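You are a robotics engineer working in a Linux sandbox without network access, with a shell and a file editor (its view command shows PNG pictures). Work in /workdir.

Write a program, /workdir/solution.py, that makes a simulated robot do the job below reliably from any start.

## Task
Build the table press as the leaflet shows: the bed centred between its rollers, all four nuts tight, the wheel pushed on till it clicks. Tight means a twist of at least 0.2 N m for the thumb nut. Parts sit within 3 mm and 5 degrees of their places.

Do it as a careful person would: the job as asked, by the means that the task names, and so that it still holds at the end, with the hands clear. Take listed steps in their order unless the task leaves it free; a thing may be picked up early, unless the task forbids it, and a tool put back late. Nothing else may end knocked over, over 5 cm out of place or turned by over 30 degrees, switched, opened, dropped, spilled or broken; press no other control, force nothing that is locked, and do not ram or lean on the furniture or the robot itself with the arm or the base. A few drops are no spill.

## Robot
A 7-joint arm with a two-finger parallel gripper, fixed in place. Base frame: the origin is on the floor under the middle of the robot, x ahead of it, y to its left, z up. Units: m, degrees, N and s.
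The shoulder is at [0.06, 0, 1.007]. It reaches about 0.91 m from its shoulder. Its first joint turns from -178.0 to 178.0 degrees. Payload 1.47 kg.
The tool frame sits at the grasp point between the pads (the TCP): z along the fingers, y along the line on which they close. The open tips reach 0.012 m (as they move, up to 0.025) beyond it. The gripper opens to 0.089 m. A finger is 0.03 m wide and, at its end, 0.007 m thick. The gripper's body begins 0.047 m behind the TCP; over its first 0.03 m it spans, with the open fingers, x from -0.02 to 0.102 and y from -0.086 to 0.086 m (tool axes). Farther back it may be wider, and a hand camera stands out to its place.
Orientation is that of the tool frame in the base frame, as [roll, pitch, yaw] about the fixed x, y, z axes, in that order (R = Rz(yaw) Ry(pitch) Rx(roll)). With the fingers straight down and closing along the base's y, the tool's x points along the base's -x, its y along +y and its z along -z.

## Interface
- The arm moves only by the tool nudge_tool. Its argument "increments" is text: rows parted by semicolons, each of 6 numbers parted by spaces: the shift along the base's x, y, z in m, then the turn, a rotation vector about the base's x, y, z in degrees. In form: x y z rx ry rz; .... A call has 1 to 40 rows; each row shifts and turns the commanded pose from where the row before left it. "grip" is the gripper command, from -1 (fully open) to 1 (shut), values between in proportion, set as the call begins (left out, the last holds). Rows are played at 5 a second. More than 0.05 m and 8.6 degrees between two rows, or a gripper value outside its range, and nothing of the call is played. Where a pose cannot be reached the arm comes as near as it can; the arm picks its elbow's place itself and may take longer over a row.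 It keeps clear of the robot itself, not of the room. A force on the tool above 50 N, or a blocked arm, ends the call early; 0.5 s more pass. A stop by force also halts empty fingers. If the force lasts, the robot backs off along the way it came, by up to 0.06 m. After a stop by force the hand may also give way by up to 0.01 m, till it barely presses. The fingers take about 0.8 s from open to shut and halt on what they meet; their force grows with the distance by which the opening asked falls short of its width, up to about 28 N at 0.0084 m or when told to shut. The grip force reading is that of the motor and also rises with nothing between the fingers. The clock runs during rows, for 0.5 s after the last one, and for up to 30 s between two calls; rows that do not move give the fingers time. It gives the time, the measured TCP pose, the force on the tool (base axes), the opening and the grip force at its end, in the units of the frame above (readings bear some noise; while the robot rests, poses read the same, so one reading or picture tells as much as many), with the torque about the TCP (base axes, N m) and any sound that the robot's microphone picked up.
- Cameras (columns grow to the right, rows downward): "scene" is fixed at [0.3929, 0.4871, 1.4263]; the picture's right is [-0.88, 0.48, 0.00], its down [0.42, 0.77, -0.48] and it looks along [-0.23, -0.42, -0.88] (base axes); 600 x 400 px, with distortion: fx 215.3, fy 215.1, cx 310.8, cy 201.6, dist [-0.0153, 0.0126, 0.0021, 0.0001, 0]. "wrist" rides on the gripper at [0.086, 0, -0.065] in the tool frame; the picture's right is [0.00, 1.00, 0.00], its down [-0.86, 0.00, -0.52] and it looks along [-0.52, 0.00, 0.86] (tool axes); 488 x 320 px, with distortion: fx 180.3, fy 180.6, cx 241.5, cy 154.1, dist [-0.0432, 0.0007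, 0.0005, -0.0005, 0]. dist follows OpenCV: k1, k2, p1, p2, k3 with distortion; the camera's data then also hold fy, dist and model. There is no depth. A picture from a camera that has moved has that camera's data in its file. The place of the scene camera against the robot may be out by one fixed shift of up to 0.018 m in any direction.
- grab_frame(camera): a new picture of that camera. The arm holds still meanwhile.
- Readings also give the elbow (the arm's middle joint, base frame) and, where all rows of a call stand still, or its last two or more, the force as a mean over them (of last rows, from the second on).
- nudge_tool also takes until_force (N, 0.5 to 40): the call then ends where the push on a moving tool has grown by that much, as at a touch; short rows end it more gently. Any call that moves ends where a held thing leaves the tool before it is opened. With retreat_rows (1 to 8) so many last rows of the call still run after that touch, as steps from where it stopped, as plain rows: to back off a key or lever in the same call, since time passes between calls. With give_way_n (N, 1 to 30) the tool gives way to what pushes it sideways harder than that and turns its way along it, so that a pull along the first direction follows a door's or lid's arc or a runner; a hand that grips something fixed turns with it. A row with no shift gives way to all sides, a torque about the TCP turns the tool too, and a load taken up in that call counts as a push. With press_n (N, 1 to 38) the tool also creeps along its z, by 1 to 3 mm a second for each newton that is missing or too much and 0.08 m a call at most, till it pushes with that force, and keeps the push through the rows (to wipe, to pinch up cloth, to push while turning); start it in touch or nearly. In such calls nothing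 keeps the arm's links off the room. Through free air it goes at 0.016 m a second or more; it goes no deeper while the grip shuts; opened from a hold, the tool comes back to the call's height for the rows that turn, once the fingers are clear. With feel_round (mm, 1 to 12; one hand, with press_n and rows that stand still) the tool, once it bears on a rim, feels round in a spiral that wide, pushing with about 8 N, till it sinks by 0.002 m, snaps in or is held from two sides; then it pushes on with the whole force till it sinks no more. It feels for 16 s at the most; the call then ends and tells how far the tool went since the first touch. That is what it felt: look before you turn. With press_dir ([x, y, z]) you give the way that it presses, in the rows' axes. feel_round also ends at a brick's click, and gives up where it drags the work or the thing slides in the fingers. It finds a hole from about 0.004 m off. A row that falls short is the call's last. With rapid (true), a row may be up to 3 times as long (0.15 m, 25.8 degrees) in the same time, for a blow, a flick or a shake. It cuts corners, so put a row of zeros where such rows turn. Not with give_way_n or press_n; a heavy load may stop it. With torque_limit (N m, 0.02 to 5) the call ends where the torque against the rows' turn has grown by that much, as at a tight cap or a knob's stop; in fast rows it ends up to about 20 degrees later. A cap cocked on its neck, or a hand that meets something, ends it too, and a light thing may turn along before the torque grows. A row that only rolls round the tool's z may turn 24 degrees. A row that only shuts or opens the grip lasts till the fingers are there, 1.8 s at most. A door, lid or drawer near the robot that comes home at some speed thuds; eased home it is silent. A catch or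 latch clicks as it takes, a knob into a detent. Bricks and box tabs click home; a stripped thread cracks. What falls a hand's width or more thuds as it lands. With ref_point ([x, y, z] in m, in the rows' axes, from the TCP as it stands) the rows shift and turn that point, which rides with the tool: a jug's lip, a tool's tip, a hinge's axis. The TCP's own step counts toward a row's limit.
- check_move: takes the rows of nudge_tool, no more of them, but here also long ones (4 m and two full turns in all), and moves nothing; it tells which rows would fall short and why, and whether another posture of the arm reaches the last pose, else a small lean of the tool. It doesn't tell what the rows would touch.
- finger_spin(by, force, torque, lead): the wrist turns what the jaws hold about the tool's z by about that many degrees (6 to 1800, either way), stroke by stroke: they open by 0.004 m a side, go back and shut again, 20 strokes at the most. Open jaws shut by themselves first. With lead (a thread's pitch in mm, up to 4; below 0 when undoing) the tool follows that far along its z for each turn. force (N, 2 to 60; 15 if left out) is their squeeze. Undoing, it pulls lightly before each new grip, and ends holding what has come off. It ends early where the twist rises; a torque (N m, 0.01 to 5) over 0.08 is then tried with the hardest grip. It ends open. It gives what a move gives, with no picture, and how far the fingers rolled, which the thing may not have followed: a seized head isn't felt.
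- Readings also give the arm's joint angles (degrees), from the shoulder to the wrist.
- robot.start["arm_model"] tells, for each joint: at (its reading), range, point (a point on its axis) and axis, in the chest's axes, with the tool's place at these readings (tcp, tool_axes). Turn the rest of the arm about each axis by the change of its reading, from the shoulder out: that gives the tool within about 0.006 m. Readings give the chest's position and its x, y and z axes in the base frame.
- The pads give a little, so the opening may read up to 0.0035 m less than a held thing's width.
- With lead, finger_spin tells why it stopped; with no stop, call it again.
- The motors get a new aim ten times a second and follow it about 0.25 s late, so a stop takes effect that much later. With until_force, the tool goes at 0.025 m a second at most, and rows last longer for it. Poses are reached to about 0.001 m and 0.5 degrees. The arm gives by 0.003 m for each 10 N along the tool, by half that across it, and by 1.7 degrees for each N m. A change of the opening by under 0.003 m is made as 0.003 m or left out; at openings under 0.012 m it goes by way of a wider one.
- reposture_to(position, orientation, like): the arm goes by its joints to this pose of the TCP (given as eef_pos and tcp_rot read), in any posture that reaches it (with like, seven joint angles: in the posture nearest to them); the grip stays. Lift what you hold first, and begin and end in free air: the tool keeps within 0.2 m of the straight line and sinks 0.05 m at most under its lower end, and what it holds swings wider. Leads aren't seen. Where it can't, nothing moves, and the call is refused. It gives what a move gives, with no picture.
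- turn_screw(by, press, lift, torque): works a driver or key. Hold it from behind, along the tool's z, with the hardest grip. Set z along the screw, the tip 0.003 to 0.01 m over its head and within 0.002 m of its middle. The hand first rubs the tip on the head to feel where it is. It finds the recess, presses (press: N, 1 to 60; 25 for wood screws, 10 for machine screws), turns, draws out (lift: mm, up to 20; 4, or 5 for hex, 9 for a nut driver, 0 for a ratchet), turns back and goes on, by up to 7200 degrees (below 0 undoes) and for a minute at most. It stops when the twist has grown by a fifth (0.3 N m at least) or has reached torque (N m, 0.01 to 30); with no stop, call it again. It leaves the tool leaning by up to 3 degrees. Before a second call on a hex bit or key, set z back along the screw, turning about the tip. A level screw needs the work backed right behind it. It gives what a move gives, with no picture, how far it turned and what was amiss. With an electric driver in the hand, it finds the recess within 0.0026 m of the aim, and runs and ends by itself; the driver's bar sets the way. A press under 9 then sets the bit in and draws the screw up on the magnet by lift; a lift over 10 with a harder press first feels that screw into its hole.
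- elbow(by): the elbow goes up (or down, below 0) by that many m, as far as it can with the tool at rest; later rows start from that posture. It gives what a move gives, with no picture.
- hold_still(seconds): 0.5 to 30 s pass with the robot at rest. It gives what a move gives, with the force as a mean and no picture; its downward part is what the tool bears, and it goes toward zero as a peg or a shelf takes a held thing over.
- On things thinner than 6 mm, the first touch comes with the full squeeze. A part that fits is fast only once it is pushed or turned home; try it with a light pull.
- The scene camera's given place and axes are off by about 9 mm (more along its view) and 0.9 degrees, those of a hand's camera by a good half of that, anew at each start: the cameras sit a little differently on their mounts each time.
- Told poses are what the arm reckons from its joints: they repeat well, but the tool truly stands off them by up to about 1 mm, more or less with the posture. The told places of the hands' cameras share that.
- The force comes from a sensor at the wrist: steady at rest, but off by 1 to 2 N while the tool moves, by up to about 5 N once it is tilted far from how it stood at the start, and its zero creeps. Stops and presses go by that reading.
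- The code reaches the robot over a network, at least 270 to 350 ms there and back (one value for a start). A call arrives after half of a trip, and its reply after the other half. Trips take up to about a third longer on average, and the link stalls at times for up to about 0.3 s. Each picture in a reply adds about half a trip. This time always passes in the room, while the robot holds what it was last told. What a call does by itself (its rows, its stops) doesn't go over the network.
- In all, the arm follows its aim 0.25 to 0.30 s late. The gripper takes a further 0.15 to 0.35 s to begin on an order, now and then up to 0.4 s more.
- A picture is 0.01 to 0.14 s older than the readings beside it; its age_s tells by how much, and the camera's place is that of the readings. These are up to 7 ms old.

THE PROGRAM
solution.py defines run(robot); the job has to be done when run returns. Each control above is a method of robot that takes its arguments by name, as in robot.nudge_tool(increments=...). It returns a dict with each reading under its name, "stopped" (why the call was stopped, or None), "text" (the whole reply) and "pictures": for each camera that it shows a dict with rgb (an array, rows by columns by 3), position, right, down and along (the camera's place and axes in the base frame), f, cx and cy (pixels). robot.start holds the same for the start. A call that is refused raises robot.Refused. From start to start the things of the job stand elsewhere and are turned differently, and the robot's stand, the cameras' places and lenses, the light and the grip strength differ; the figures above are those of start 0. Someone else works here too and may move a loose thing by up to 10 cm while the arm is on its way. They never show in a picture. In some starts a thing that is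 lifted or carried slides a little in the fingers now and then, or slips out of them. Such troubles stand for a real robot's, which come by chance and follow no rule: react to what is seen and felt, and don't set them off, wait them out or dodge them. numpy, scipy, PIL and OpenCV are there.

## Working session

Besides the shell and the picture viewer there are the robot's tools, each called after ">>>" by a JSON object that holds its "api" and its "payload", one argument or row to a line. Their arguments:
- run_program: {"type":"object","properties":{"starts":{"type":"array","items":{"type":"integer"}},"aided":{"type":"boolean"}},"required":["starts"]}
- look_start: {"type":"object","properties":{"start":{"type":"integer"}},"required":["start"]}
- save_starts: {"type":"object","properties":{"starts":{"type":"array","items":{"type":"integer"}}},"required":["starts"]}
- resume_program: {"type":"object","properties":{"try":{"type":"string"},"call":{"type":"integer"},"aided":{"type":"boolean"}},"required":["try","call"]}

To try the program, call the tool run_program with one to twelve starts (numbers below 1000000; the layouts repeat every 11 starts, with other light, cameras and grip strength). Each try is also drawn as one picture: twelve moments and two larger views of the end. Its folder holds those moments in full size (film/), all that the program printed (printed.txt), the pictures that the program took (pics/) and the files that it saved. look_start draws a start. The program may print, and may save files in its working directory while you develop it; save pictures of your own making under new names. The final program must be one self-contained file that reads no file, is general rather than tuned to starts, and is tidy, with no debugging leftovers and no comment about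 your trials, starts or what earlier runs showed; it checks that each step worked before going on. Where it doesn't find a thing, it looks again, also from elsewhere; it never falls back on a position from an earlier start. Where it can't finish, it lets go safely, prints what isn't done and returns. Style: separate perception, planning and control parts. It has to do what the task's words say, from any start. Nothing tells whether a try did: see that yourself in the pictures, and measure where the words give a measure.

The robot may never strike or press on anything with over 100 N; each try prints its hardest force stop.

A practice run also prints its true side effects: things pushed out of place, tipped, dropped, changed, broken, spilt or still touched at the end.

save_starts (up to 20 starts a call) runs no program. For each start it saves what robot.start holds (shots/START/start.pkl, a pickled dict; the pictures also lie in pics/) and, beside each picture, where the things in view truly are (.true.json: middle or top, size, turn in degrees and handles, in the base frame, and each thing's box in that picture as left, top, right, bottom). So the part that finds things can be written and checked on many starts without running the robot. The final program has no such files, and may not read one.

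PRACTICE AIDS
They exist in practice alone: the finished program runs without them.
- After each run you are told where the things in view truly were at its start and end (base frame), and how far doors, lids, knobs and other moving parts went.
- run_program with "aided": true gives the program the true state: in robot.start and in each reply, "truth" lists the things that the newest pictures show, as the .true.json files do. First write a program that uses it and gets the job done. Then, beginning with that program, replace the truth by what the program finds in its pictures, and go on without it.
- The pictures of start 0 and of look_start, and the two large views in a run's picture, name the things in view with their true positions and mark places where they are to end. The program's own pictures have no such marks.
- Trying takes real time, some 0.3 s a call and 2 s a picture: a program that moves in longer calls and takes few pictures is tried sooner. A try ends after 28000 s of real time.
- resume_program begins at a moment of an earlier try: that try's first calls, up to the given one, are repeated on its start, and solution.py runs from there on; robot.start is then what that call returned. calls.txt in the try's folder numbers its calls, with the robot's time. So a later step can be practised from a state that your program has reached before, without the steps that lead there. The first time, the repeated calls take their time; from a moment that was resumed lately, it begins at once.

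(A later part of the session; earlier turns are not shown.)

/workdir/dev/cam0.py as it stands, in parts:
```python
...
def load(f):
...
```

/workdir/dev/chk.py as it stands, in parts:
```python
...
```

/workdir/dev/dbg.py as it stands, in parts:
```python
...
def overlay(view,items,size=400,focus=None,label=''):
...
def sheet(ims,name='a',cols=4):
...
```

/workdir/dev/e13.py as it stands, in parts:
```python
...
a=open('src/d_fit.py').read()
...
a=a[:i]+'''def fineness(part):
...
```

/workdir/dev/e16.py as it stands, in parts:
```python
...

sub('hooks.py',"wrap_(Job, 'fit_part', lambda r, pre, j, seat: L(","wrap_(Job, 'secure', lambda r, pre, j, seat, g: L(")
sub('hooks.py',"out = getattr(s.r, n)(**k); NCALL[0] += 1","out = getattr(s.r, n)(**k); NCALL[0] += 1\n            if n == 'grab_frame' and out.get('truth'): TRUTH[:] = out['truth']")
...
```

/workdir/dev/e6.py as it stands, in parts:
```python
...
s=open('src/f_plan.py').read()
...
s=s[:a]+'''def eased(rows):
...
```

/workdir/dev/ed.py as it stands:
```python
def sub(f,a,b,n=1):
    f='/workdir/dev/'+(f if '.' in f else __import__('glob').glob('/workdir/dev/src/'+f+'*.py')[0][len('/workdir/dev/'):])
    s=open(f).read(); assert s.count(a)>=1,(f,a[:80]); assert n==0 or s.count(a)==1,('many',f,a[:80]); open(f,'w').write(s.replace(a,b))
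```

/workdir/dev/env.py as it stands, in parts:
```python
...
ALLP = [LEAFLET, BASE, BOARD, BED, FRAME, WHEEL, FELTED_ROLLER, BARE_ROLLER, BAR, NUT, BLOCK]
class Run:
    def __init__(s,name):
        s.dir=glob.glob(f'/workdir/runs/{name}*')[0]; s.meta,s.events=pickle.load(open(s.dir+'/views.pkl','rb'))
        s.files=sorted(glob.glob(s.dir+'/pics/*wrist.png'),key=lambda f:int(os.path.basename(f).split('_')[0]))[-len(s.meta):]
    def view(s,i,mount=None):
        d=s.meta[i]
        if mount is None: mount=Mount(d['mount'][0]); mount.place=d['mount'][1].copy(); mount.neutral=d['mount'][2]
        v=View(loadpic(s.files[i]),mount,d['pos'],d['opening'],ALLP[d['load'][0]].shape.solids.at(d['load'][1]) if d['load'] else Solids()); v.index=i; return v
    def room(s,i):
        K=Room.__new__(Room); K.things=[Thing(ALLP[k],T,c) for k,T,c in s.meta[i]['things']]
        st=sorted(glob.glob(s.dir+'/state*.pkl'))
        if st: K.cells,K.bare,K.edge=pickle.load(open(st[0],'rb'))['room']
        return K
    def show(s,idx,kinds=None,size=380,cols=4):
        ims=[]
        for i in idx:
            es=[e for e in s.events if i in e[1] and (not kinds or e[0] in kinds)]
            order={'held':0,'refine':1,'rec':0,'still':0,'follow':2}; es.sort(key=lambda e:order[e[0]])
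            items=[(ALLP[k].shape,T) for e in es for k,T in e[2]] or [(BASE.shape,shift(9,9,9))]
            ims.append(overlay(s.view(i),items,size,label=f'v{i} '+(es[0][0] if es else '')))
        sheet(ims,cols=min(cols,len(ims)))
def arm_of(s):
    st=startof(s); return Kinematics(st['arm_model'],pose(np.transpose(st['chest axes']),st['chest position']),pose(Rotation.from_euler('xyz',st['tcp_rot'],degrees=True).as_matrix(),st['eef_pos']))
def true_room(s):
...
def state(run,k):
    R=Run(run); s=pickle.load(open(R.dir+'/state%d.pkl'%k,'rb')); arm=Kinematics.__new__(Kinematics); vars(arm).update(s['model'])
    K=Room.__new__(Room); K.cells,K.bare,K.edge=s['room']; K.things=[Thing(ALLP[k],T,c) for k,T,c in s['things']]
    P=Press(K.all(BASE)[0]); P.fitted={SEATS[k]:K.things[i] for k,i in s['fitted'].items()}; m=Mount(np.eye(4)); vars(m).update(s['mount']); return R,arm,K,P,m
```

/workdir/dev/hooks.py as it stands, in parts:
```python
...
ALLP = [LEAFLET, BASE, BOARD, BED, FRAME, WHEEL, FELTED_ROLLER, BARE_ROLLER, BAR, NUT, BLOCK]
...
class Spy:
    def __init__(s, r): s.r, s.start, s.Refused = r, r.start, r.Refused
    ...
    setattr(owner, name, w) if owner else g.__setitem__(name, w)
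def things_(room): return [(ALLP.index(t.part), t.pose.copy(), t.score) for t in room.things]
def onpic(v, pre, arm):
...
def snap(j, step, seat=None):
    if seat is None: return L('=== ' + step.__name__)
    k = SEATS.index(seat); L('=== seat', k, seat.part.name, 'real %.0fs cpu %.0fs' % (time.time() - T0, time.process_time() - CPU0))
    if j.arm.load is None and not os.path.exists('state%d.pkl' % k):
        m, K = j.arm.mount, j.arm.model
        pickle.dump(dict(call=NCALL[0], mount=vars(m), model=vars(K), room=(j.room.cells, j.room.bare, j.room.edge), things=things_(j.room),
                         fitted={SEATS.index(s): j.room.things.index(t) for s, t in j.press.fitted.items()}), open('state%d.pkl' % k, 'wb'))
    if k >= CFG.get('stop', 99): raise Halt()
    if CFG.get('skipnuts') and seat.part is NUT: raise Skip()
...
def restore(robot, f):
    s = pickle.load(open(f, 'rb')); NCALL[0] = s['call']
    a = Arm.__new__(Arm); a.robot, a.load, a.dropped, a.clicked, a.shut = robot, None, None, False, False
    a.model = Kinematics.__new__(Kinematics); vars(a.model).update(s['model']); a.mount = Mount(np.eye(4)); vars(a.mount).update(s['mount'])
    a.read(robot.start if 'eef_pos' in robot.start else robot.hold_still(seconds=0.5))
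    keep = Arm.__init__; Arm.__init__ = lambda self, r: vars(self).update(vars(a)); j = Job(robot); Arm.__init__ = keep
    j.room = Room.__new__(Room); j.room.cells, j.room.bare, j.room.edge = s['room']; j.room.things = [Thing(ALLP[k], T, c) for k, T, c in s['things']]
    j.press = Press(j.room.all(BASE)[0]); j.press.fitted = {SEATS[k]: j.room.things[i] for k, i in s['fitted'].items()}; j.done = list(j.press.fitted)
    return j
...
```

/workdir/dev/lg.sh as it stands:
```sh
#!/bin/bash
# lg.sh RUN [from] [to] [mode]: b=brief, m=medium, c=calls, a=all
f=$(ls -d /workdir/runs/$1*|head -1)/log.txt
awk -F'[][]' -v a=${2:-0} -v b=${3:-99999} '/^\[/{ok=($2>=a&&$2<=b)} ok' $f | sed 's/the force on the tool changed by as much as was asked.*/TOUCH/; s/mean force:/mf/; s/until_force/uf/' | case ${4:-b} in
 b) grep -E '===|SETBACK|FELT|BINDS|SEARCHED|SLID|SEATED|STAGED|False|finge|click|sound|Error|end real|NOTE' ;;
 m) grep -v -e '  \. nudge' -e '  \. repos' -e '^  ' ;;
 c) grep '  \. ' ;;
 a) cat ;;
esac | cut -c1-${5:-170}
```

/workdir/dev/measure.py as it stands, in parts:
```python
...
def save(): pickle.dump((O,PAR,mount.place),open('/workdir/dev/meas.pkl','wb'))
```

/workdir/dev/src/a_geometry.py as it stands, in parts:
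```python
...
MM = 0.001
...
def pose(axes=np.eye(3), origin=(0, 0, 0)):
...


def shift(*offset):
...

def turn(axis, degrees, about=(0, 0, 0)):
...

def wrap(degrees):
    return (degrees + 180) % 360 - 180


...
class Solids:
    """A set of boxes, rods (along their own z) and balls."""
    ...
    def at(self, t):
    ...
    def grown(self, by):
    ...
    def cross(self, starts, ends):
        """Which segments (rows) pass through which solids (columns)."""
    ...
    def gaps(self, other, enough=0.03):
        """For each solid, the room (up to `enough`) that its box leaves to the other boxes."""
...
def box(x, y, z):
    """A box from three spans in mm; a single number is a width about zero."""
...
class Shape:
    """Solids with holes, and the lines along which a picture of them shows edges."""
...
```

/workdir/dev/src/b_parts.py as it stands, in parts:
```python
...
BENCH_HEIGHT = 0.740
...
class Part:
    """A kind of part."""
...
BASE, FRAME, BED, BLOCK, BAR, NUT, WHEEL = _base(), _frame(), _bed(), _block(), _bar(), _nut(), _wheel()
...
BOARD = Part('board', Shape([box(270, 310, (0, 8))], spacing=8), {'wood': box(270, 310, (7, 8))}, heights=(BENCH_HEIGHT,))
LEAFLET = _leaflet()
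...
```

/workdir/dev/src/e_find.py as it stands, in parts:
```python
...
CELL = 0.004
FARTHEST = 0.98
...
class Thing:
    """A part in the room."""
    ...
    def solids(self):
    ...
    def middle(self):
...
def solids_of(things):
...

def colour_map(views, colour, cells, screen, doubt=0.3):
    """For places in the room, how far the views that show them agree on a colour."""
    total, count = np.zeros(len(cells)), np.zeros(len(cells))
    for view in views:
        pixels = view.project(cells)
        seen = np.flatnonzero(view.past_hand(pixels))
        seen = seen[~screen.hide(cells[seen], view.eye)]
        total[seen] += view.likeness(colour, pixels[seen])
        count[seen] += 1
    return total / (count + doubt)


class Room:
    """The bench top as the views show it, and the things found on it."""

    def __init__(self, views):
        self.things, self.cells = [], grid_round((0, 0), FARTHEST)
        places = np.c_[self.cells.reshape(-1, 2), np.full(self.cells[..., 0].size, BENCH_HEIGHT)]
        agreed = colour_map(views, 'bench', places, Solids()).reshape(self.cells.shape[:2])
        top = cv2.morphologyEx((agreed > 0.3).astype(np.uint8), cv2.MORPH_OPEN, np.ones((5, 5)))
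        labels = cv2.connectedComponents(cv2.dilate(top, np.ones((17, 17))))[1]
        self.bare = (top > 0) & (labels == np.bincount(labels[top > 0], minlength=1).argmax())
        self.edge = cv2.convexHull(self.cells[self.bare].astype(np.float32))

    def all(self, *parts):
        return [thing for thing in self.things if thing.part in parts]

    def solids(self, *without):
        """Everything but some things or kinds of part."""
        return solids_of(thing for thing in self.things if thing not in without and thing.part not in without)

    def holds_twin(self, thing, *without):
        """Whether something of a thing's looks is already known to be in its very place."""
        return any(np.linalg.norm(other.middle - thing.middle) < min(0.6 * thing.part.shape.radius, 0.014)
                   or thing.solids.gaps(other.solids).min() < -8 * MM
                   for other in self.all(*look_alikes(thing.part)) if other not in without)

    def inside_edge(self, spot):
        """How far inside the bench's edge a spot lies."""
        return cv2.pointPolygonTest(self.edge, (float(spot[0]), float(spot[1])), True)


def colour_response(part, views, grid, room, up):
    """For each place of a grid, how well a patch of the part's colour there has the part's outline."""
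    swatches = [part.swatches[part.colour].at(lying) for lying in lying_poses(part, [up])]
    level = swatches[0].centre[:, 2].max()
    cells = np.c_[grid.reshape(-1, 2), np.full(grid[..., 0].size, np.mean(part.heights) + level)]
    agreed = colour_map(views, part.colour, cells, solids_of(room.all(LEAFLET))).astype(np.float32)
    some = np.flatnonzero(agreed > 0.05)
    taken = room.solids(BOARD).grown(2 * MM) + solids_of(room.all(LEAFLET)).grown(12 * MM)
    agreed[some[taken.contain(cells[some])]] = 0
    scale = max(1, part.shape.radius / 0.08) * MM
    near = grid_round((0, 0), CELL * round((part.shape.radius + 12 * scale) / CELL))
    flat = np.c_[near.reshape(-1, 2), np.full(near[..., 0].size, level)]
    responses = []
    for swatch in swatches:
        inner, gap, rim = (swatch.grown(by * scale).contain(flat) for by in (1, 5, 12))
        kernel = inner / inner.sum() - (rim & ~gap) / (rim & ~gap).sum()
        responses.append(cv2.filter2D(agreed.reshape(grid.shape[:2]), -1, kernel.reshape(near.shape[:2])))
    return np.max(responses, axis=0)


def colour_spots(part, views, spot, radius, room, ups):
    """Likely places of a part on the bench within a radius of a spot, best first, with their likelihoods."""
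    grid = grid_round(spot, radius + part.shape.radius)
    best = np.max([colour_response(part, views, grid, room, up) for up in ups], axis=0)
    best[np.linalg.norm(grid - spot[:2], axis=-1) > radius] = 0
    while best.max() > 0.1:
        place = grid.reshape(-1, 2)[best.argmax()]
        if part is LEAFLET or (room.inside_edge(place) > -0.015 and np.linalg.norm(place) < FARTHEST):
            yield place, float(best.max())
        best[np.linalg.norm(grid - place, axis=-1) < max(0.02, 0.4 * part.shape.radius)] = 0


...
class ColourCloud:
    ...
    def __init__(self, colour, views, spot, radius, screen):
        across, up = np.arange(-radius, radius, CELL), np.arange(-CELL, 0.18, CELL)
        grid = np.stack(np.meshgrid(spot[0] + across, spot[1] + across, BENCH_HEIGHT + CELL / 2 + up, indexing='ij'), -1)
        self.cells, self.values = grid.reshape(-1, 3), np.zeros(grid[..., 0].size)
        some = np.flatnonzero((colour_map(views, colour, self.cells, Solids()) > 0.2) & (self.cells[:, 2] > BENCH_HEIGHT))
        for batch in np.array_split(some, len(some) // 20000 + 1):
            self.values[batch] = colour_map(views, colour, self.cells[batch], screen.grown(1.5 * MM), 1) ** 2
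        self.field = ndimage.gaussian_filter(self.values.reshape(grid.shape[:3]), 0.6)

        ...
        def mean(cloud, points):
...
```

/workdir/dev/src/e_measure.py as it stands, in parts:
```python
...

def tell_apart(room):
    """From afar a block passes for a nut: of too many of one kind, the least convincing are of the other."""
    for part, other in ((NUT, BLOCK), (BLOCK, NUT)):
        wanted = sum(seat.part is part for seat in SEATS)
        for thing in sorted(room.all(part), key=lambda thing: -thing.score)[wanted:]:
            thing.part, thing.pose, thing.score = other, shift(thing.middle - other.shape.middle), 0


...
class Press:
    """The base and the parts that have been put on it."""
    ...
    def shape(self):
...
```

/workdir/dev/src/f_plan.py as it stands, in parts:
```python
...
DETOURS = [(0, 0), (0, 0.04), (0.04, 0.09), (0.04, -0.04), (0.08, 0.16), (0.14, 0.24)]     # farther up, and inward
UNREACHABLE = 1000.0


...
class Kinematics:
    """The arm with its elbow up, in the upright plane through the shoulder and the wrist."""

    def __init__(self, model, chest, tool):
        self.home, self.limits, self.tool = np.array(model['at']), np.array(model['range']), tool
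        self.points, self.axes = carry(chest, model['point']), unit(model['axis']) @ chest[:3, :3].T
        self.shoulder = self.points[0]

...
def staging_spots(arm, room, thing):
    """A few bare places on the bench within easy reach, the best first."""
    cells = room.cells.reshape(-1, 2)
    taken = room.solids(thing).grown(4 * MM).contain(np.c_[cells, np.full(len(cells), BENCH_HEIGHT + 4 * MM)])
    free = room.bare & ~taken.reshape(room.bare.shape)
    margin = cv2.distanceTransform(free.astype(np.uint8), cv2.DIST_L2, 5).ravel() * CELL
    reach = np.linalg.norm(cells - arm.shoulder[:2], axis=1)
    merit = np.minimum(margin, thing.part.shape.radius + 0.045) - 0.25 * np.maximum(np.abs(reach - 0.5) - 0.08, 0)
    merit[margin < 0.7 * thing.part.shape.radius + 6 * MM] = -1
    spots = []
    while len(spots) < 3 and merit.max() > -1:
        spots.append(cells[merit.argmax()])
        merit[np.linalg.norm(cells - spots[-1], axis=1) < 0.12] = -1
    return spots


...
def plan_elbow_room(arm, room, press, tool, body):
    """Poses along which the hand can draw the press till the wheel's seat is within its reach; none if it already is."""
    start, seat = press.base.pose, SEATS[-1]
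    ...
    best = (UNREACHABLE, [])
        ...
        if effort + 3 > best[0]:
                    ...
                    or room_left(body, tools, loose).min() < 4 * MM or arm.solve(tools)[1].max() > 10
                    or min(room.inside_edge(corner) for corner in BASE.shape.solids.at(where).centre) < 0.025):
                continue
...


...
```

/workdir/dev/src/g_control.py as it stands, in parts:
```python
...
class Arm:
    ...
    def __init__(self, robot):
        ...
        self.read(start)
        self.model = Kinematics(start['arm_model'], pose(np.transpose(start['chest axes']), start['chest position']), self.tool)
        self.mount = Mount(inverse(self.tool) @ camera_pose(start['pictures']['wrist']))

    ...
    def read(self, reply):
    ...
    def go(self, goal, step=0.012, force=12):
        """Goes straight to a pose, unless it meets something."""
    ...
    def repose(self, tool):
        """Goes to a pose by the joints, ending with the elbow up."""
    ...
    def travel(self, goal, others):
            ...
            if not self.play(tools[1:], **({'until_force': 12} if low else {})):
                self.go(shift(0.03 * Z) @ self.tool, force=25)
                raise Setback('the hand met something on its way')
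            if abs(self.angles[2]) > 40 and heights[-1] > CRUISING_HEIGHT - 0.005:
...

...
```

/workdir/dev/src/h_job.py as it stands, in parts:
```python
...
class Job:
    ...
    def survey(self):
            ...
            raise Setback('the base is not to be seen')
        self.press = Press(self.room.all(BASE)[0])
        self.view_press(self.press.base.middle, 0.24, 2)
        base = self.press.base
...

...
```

```bash
cd /workdir/dev
./lg.sh 023_start1 1674 1681 a 170 | grep -v '^ '; ./lg.sh 023_start3 890 927 m 260 | grep -e sight -e recog; python3 - <<'E'
exec(open('/workdir/dev/env.py').read())
R=Run('023_start1'); e=[e for e in R.events if e[0]=='rec' and R.meta[e[1][0]]['call']>1662][0]
ims=[overlay(R.view(i),[(NUT.shape,e[2][0][1])],380) for i in e[1][:2]]
e=[e for e in R.events if e[0]=='rec' and R.meta[e[1][0]]['call']>1682][0]
ims+=[overlay(R.view(i),[(NUT.shape,e[2][0][1])],380) for i in e[1][:2]]
R=Run('023_start3'); e=[e for e in R.events if e[0]=='rec' and R.meta[e[1][0]]['call']>900][0]
ims+=[overlay(R.view(i),[(BAR.shape,e[2][0][1])],380) for i in e[1][:4]]
sheet(ims,cols=4)
E
```

```text
[1674] recognise thumb nut True v533,534,535 score 0.56 at [336.99 269.02 808.43] up [-0.01 -0.05 -1.  ] moved [-0.09  0.   -0.07] TRUE d[0 1 0] tilt 180
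[1674] plan thumb nut STAGED cost 15.9 w26 tip [-12.   0.  12.] lean 18/30 10.8s
[1675]   . nudge 1 {'grip': 0.228} t5792 [345.3 292.5 894.8] F [-0.6  0.6 -0.7] M [-0.07 -0.06  0.04] w34.3 j3 3 j7 62 mf [-0.52, 0.58, -0.7]
[1676]   . nudge 29 {'uf': 12} t5798 [329.7 303.3 874.3] F [-0.5  0.8 -0.5] M [-0.11 -0.06  0.02] w34.3 j3 13 j7 -38 
[1677] still_there v536 [-0.07  0.    0.05  0.   -0.04 -0.  ]
[1678]   . nudge 3 {'uf': 6} t5801 [330.5 297.  855.2] F [-0.1  0.6 -0.1] M [-0.06  0.    0.  ] w34.3 j3 13 j7 -37 
[1679]   . nudge 16 {'uf': 5} t5805 [333.3 288.4 828.1] F [-1.8  1.6  2. ] M [-0.03 -0.01  0.03] w34.3 j3 12 j7 -36 
[1680]   . nudge 1 {'grip': 1.0} t5807 [334.7 291.5 832.7] F [-0.8  3.3  9.6] M [-0.24 -0.07  0.04] w12.0 j3 12 j7 -36 mf [-1.19, 1.66, 5.25]
[1681]   . nudge 4 {} t5809 [334.7 291.5 832.7] F [-1.   3.3  9.5] M [-0.25 -0.1   0.04] w12.0 j3 12 j7 -36 mf [-0.96, 3.3, 9.56]
[1681] SETBACK the fingers missed the thumb nut
[906] sightings v241,242,243,244,245 [450.29 339.92 740.  ] 0.16 0.33 [414 343 757] | 0.33 [403 321 784] | 0.24 [396 330 790] | 0.24 [461 214 761] | 0.21 [397 337 790]
[914] recognise bridge bar True v246,247,248,249 score 0.41 at [404.66 328.99 766.81] up [-0.18 -0.01  0.98] moved [ -9.73 -13.81   9.68] TRUE d[ 14 -13  71] tilt 9
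[927] recognise bridge bar True v252,253,254 score 0.45 at [402.93 327.05 767.44] up [-0.35 -0.01  0.94] moved [-1.73 -1.95  0.63] TRUE d[ 16 -11  71] tilt 9
```

View /workdir/pics/a.png

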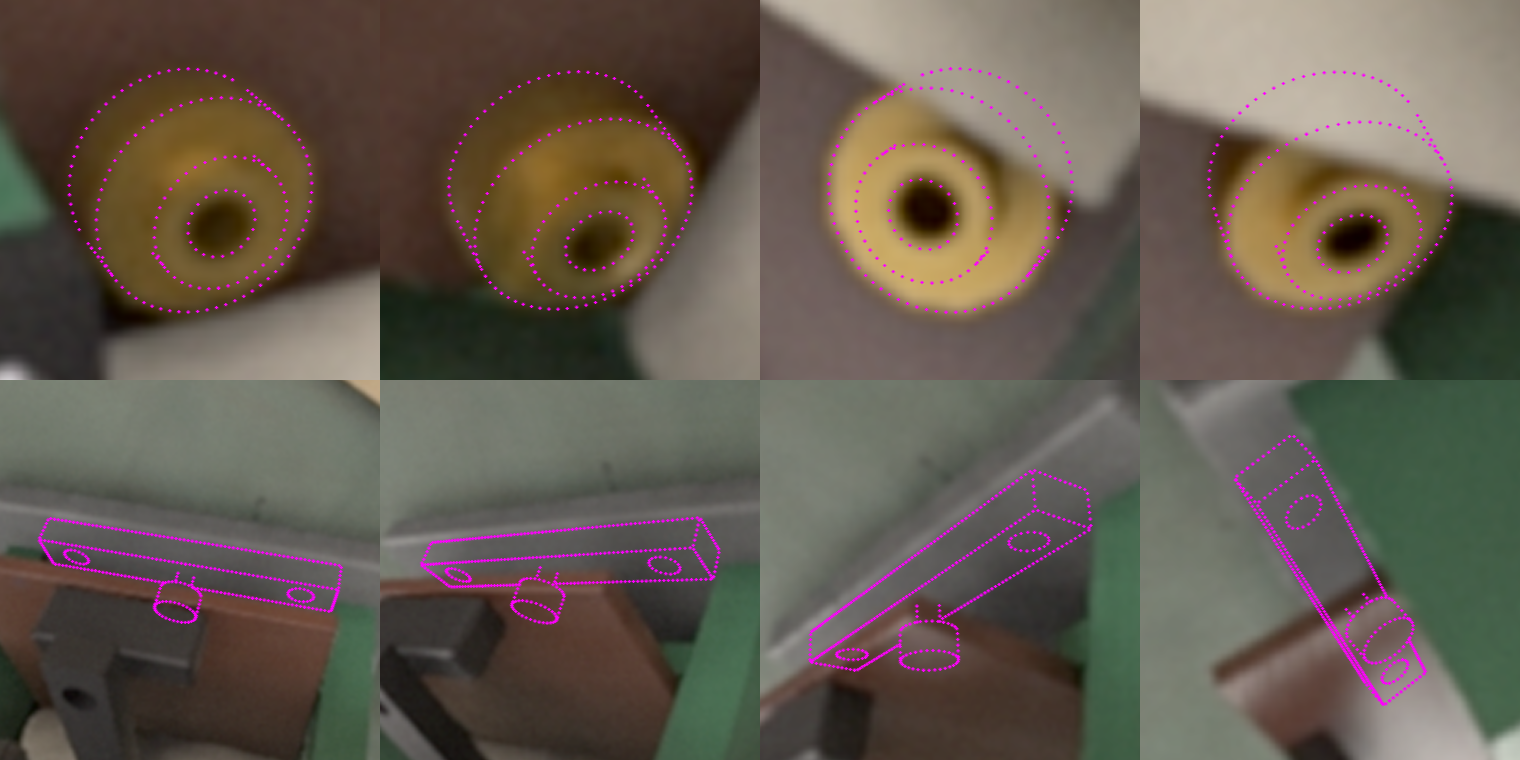

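```bash
cd /workdir/dev
sed -n 1,84p src/c_camera.py | sed -n '8,84p'; sed -n 148,204p src/a_geometry.py
```

```text
# A colour is a range of brightness and a stretch of tints (log red/green, log green/blue) with a tolerance.
COLOURS = {
    'bench': ((-0.7, 0.6), (-0.14, 0.045), (-0.11, 0.06), 0.03),
    'grey': ((-0.3, 0.4), (-0.04, -0.07), (-0.03, -0.055), 0.03),
    'black': ((-3.0, -0.45), (-0.03, -0.07), (0.02, -0.01), 0.045),
    'steel': ((-0.3, 1.5), (-0.04, -0.09), (0.02, 0.03), 0.035),
    'felt': ((0.35, 1.5), (-0.01, 0.015), (0.04, 0.08), 0.03),
    'white': ((0.25, 1.5), (0.0, -0.02), (0.01, 0.01), 0.04),
    'wood': ((-0.6, 0.8), (0.12, 0.19), (0.16, 0.26), 0.05),
    'label': ((-0.8, 0.9), (0.06, 0.12), (0.3, 0.8), 0.07),
    'brown': ((-0.8, 0.7), (0.09, -0.04), (0.4, 0.12), 0.04),
    'brass': ((-1.3, 1.0), (0.16, 0.5), (0.27, 0.95), 0.08),
    'green': ((-1.3, 0.6), (-0.42, 0.22), (-0.62, 0.32), 0.08),
    'red': ((-1.2, 0.6), (0.75, 0.08), (1.15, 0.18), 0.14),
}


class Mount:
    """The wrist camera: its place on the hand, as told and as calibrated, and its white balance."""

    def __init__(self, told):
        self.told, self.place = told, told.copy()
        self.neutral = np.zeros(3)

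    def balance(self, views):
        """Takes the brightest things as white at first, then settles on the tint and brightness of the bench top."""
        tones = np.concatenate([view.tones[:view.size[1] // 2:3, ::3].reshape(-1, 3) for view in views])
        high, top = np.percentile(tones[:, 0], [95, 99.5])
        self.neutral = np.median(tones[(tones[:, 0] > high) & (tones[:, 0] < top)], axis=0)
        for tolerance in (0.06, 0.04, 0.03):
            bench = tones[np.linalg.norm((tones - self.neutral - BENCH_TONE)[:, 1:], axis=1) < tolerance]
            if len(bench) > 500:
                self.neutral = np.median(bench, axis=0) - BENCH_TONE


def camera_pose(picture):
    axes = Rotation.from_matrix(np.c_[picture['right'], picture['down'], picture['along']])
    return pose(axes.as_matrix(), picture['position'])


class View:
    """One picture of the wrist camera, with the hand and its load as they stood."""

    def __init__(self, picture, mount, position, opening, load=Solids()):
        self.mount = mount
        self.tool = pose((camera_pose(picture) @ inverse(mount.told))[:3, :3], position)
        self.hand, self.load = hand_in_view(opening).at(self.tool), load.at(self.tool)
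        self.focal = np.array([picture['f'], picture['fy']])
        self.centre = np.array([picture['cx'], picture['cy']])
        self.distortion = np.array(picture['dist'], float)
        self.rgb = np.asarray(picture['rgb'], np.float32)
        self.size = np.array(self.rgb.shape[1::-1])
        tone = cv2.GaussianBlur(self.rgb, (0, 0), 0.6)
        red, green, blue = np.moveaxis(np.log(tone + 40), -1, 0)
        self.contrast = np.dstack([(red + 2 * green + blue) / 4, 1.5 * (red - green), green - blue])
        red, green, blue = np.moveaxis(np.log(tone + 8), -1, 0)
        self.tones = np.dstack([(red + green + blue) / 3, red - green, green - blue])
        self._fields = {}

    def likeness(self, colour, pixels):
        """How well (0 to 1) some pixels match a colour."""
        (dark, bright), start, end, tolerance = COLOURS[colour]
        tones = sample(self.tones, pixels) - self.mount.neutral
        tint, stretch = tones[..., 1:] - start, np.subtract(end, start)
        off = tint - np.clip(tint @ stretch / (stretch @ stretch), 0, 1)[..., None] * stretch
        shade = tones[..., 0] - np.clip(tones[..., 0], dark, bright)
        return np.exp(-0.5 * ((off * off).sum(-1) / tolerance ** 2 + (shade / 0.12) ** 2))

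    def past_hand(self, pixels):
        """Which pixels lie in the picture and look past the fingers."""
        if 'hand' not in self._fields:
            grid = np.stack(np.meshgrid(*(np.arange(0, n + 4, 4) for n in self.size)), -1)
            hidden = (self.hand + self.load).grown(2 * MM).hide(self.eye + 0.3 * self.rays(grid), self.eye)
            self._fields['hand'] = hidden.reshape(grid.shape[:2]).astype(np.float32)
        return self.inside(pixels) & (sample(self._fields['hand'], pixels / 4) < 0.1)

    def extent(self, direction):
        """How far the solids reach along a direction."""
        d = direction @ self.axes
        boxes = (np.abs(d) * self.half).sum(1)
        rods = np.hypot(d[:, 0], d[:, 1]) * self.half[:, 0] + np.abs(d[:, 2]) * self.half[:, 2]
        return float((self.centre @ direction + np.choose(self.kind, [boxes, rods, self.half[:, 0]])).max())

    def cross(self, starts, ends):
        """Which segments (rows) pass through which solids (columns)."""
        ways, centres = ends - starts, self.centre.T
        ahead = ways @ centres - (ways * starts).sum(1)[:, None]
        length = (ways * ways).sum(1)[:, None] + 1e-30
        share = np.clip(ahead / length, 0, 1)
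        apart = (starts * starts).sum(1)[:, None] - 2 * starts @ centres + (centres * centres).sum(0)
        crossed = apart - share * (2 * ahead - share * length) < (self.half * self.half).sum(1)
        i, j = np.nonzero(crossed)
        axes, half, kind = self.axes[j], self.half[j].T, self.kind[j]
        o, d = (np.einsum('ni,nij->jn', v, axes) for v in (starts[i] - self.centre[j], ways[i]))
        d = np.where(np.abs(d) < 1e-12, 1e-12, d)
        a, b = (-half - o) / d, (half - o) / d
        enter, leave = np.minimum(a, b).max(0, initial=0), np.maximum(a, b).min(0, initial=1)
        curved = np.array([kind != BOX, kind != BOX, kind == BALL])
        dd, od, oo = ((u * v * curved).sum(0) for u, v in ((d, d), (o, d), (o, o)))
        span = np.sqrt(np.maximum(od ** 2 - dd * (oo - half[0] ** 2), 0))
        within = np.maximum(enter * dd, -od - span) < np.minimum(leave * dd, -od + span)
        crossed[i, j] = np.where(kind == BOX, enter < leave, within)
        return crossed

    def hide(self, points, eye):
        """Which points can't be seen from the eye."""
        return self.cross(points, eye).any(1)

    def contain(self, points):
        return self.cross(points, points + 1e-7).any(1)

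    def gaps(self, other, enough=0.03):
        """For each solid, the room (up to `enough`) that its box leaves to the other boxes."""
        local = (self.centre @ np.hstack([*other.axes, np.zeros((3, 0))])).reshape(len(self), len(other), 3)
        outside = np.maximum(np.abs(local - np.einsum('bi,bij->bj', other.centre, other.axes)) - other.half, 0)
        near = (np.linalg.norm(self.half, axis=1) + enough) ** 2
        i, j = np.nonzero(np.einsum('abj,abj->ab', outside, outside) < near[:, None])
        r = np.swapaxes(self.axes[i], 1, 2) @ other.axes[j]
        t = np.einsum('nji,nj->ni', self.axes[i], other.centre[j] - self.centre[i])
        q, a, b = np.abs(r), self.half[i], other.half[j]
        own_faces = np.abs(t) - a - np.einsum('nik,nk->ni', q, b)
        other_faces = np.abs(np.einsum('ni,nik->nk', t, r)) - b - np.einsum('nik,ni->nk', q, a)
        u, v = [1, 2, 0], [2, 0, 1]
        edges = (np.abs(t[:, v, None] * r[:, u] - t[:, u, None] * r[:, v])
                 - a[:, u, None] * q[:, v] - a[:, v, None] * q[:, u]
                 - b[:, None, u] * q[:, :, v] - b[:, None, v] * q[:, :, u])
        sine = np.sqrt(np.maximum(1 - r * r, 0))
        edges = np.where(sine > 0.01, edges / np.maximum(sine, 0.01), -1).reshape(-1, 9)
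        room = np.full(len(self), float(enough))
        np.minimum.at(room, i, np.hstack([own_faces, other_faces, edges]).max(1))
        return room
```

```bash
cd /workdir/dev && cat > e18.py <<'E'
from ed import sub
sub('a_','''        return self.cross(points, eye).any(1)

    def contain(self, points):
        return self.cross(points, points + 1e-7).any(1)
''','''        return np.concatenate([self.cross(batch, eye).any(1) for batch in batches(points)])

    def contain(self, points):
        return np.concatenate([self.cross(batch, batch + 1e-7).any(1) for batch in batches(points)])
''')
sub('a_','''def wrap(degrees):''','''def batches(rows, size=4000):
    return np.array_split(rows, len(rows) // size + 1)


def wrap(degrees):''')
sub('e_f','''        for batch in np.array_split(some, len(some) // 20000 + 1):
            self.values[batch] = colour_map(views, colour, self.cells[batch], screen.grown(1.5 * MM), 1) ** 2
''','''        self.values[some] = colour_map(views, colour, self.cells[some], screen.grown(1.5 * MM), 1) ** 2
''')
sub('c_','''    'bench': (''','''    'any': ((-9, 9), (-1, -1), (1, 1), 9),
    'bench': (''')
sub('e_f','''        places = np.c_[self.cells.reshape(-1, 2), np.full(self.cells[..., 0].size, BENCH_HEIGHT)]
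        agreed = colour_map(views, 'bench', places, Solids()).reshape(self.cells.shape[:2])
''','''        agreed = colour_map(views, 'bench', at_height(self.cells, 0), Solids()).reshape(self.cells.shape[:2])
''')
sub('e_f','''def colour_map(views''','''def at_height(grid, height):
    """The places of a grid, in one row, at a height over the bench."""
    return np.c_[grid.reshape(-1, 2), np.full(grid[..., 0].size, BENCH_HEIGHT + height)]


def colour_map(views''')
sub('e_f','''    cells = np.c_[grid.reshape(-1, 2), np.full(grid[..., 0].size, np.mean(part.heights) + level)]
''','''    cells = at_height(grid, np.mean(part.heights) + level - BENCH_HEIGHT)
''')
sub('e_f','''    flat = np.c_[near.reshape(-1, 2), np.full(near[..., 0].size, level)]
''','''    flat = at_height(near, level - BENCH_HEIGHT)
''')
sub('f_','''.contain(np.c_[cells, np.full(len(cells), BENCH_HEIGHT + 4 * MM)])''','''.contain(at_height(cells, 4 * MM))''')
sub('e_f','''def tell_apart(room):''','''def clutter(room, views):
    """Boxes round whatever else takes up much room on the bench."""
    places, known = at_height(room.cells, 0), room.solids()
    seen, bench = (colour_map(views, colour, places, known.grown(3 * MM), 1) for colour in ('any', 'bench'))
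    covered = (seen > 0.6) & (bench < 0.08) & (room.inland.ravel() > 0) & ~known.grown(0.02).contain(places)
    patches = cv2.morphologyEx(covered.reshape(room.bare.shape).astype(np.uint8), cv2.MORPH_OPEN, np.ones((13, 13)))
    count, labels = cv2.connectedComponents(patches)
    for label in range(1, count):
        (x, y), size, yaw = cv2.minAreaRect(room.cells[labels == label].astype(np.float32))
        heap = box(*np.array(size) / MM + 20, (0, 70))
        thing = Thing(Part('clutter', Shape([heap], spacing=20), {}), shift(x, y, BENCH_HEIGHT) @ turn(Z, yaw))
        if thing.solids.gaps(room.solids(LEAFLET, BOARD)).min() > 0.015:
            yield thing


def tell_apart(room):''')
sub('e_f','''        self.edge = cv2.convexHull(self.cells[self.bare].astype(np.float32))
''','''        self.inland = inland(self.bare)
''')
sub('e_f','''        return cv2.pointPolygonTest(self.edge, (float(spot[0]), float(spot[1])), True)
''','''        return ndimage.map_coordinates(self.inland, (np.asarray(spot)[..., 1::-1].reshape(-1, 2).T + FARTHEST) / CELL, order=1, cval=-1)
''')
sub('e_f','''class Room:''','''def inland(bare):
    """How far each cell lies inside the outline of the bare ones, or below zero outside it."""
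    top = cv2.fillConvexPoly(np.zeros(bare.shape, np.uint8), cv2.convexHull(np.argwhere(bare)[:, ::-1].astype(np.int32)), 1)
    return CELL * (ndimage.distance_transform_edt(top) - ndimage.distance_transform_edt(1 - top))


class Room:''')
sub('e_f','''        """How far inside the bench's edge a spot lies."""''','''        """How far inside the bench's edge some spots lie."""''')
sub('e_f','def inside_edge(self, spot):','def inside_edge(self, spots):')
sub('e_f','np.asarray(spot)[..., 1::-1]','spots[..., 1::-1]')
sub('e_f','room.inside_edge(place) > -0.015','room.inside_edge(place)[0] > -0.015')
sub('f_','min(room.inside_edge(corner) for corner in BASE.shape.solids.at(where).centre) < 0.025','room.inside_edge(BASE.shape.solids.at(where).centre).min() < 0.025')
sub('h_','''        self.press = Press(self.room.all(BASE)[0])
''','''        self.room.things += list(clutter(self.room, views))
        self.press = Press(self.room.all(BASE)[0])
''')
# mast
sub('f_','''    def __init__(self, model, chest, tool):
        self.home, self.limits, self.tool = np.array(model['at']), np.array(model['range']), tool
''','''    def __init__(self, model, chest, tool, mast_side):
        self.home, self.limits, self.tool = np.array(model['at']), np.array(model['range']), tool
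        self.limits[0, int(mast_side > 0)] = mast_side * MAST_BEARING
''')
sub('f_','''UNREACHABLE = 1000.0
''','''MAST_BEARING = 112                          # where the arm would meet the scene camera's mast
UNREACHABLE = 1000.0
''')
sub('g_','''        self.model = Kinematics(start['arm_model'], pose(np.transpose(start['chest axes']), start['chest position']), self.tool)
''','''        chest = pose(np.transpose(start['chest axes']), start['chest position'])
        self.model = Kinematics(start['arm_model'], chest, self.tool, np.sign(start['pictures']['scene']['position'][1]))
''')
sub('g_','''                self.go(shift(0.03 * Z) @ self.tool, force=25)
                raise''','''                cramped = 'body' in self.stopped
                self.go(shift(0.03 * Z) @ self.tool, force=25)
                if cramped:
                    self.repose(shift(0.12 * Z) @ self.tool)
                raise''')
# dev
sub('env.py',"st['eef_pos']))","st['eef_pos']),np.sign(st['pictures']['scene']['position'][1]))")
sub('env.py',"K.cells,K.bare,K.edge=pickle.load(open(st[0],'rb'))['room']","K.cells,K.bare,_=pickle.load(open(st[0],'rb'))['room']; K.inland=inland(K.bare)")
sub('env.py',"K.cells,K.bare,K.edge=s['room'];","K.cells,K.bare,_=s['room']; K.inland=inland(K.bare);")
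sub('env.py',"Thing(ALLP[k],T,c)","Thing(part_of(k),T,c)",0)
sub('env.py',"class Run:","def part_of(k): return ALLP[k] if isinstance(k,int) else Part('clutter',Shape([box(*(np.array(k[:2])*2e3),(0,70))],spacing=20),{})\nclass Run:")
sub('hooks.py',"def things_(room): return [(ALLP.index(t.part), t.pose","def things_(room): return [(ALLP.index(t.part) if t.part in ALLP else tuple(t.part.shape.solids.half[0]), t.pose")
sub('hooks.py',"j.room.bare, j.room.edge), things","j.room.bare, None), things")
sub('hooks.py',"j.room.cells, j.room.bare, j.room.edge = s['room']; j.room.things = [Thing(ALLP[k], T, c)","j.room.cells, j.room.bare, _ = s['room']; j.room.inland = inland(j.room.bare); j.room.things = [Thing(ALLP[k] if isinstance(k, int) else Part('clutter', Shape([box(*(np.array(k[:2]) * 2e3), (0, 70))], spacing=20), {}), T, c)")
E
python3 e18.py; python3 chk.py; cat > t33.py <<'E'
exec(open('/workdir/dev/env.py').read())
ims=[]
for run in sys.argv[1:]:
    R,arm,K,P,m=state(run,0); V=[R.view(i,m) for i in range(9)]
    t0=time.time(); C=list(clutter(K,V)); print(run,'%.1fs'%(time.time()-t0),[((c.middle[:2]*1e3).round().tolist(),(c.part.shape.solids.half[0,:2]*2e3).round().tolist()) for c in C])
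    im=np.dstack([K.bare*90+(K.inland>0)*40]*3).astype(np.uint8); c=at_height(K.cells,0.004)
    im[K.solids().contain(c).reshape(K.bare.shape)]=(200,160,90)
    if C: im[solids_of(C).contain(c).reshape(K.bare.shape),0]=255
    ims.append(im[150:,190:][::-1])
import PIL.Image as I
I.fromarray(np.vstack([np.hstack(ims[:5]),np.hstack(ims[5:])])).save('/workdir/pics/a.png')
E
python3 t33.py 023_start0 023_start1 023_start24 023_start3 023_start4 023_start5 023_start6 023_start7 022_start32 022_start25
```

```text
Traceback (most recent call last):
  File "/workdir/dev/e18.py", line 39, in <module>
    sub('e_f','''def tell_apart(room):''','''def clutter(room, views):
    ~~~^^^^^^^^^^^^^^^^^^^^^^^^^^^^^^^^^^^^^^^^^^^^^^^^^^^^^^^^^^^^^^^
  File "/workdir/dev/ed.py", line 3, in sub
    s=open(f).read(); assert s.count(a)>=1,(f,a[:80]); assert n==0 or s.count(a)==1,('many',f,a[:80]); open(f,'w').write(s.replace(a,b))
                             ^^^^^^^^^^^^^
AssertionError: ('/workdir/dev/src/e_find.py', 'def tell_apart(room):')
Traceback (most recent call last):
  File "/workdir/dev/t33.py", line 5, in <module>
    t0=time.time(); C=list(clutter(K,V)); print(run,'%.1fs'%(time.time()-t0),[((c.middle[:2]*1e3).round().tolist(),(c.part.shape.solids.half[0,:2]*2e3).round().tolist()) for c in C])
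                           ^^^^^^^
NameError: name 'clutter' is not defined
```

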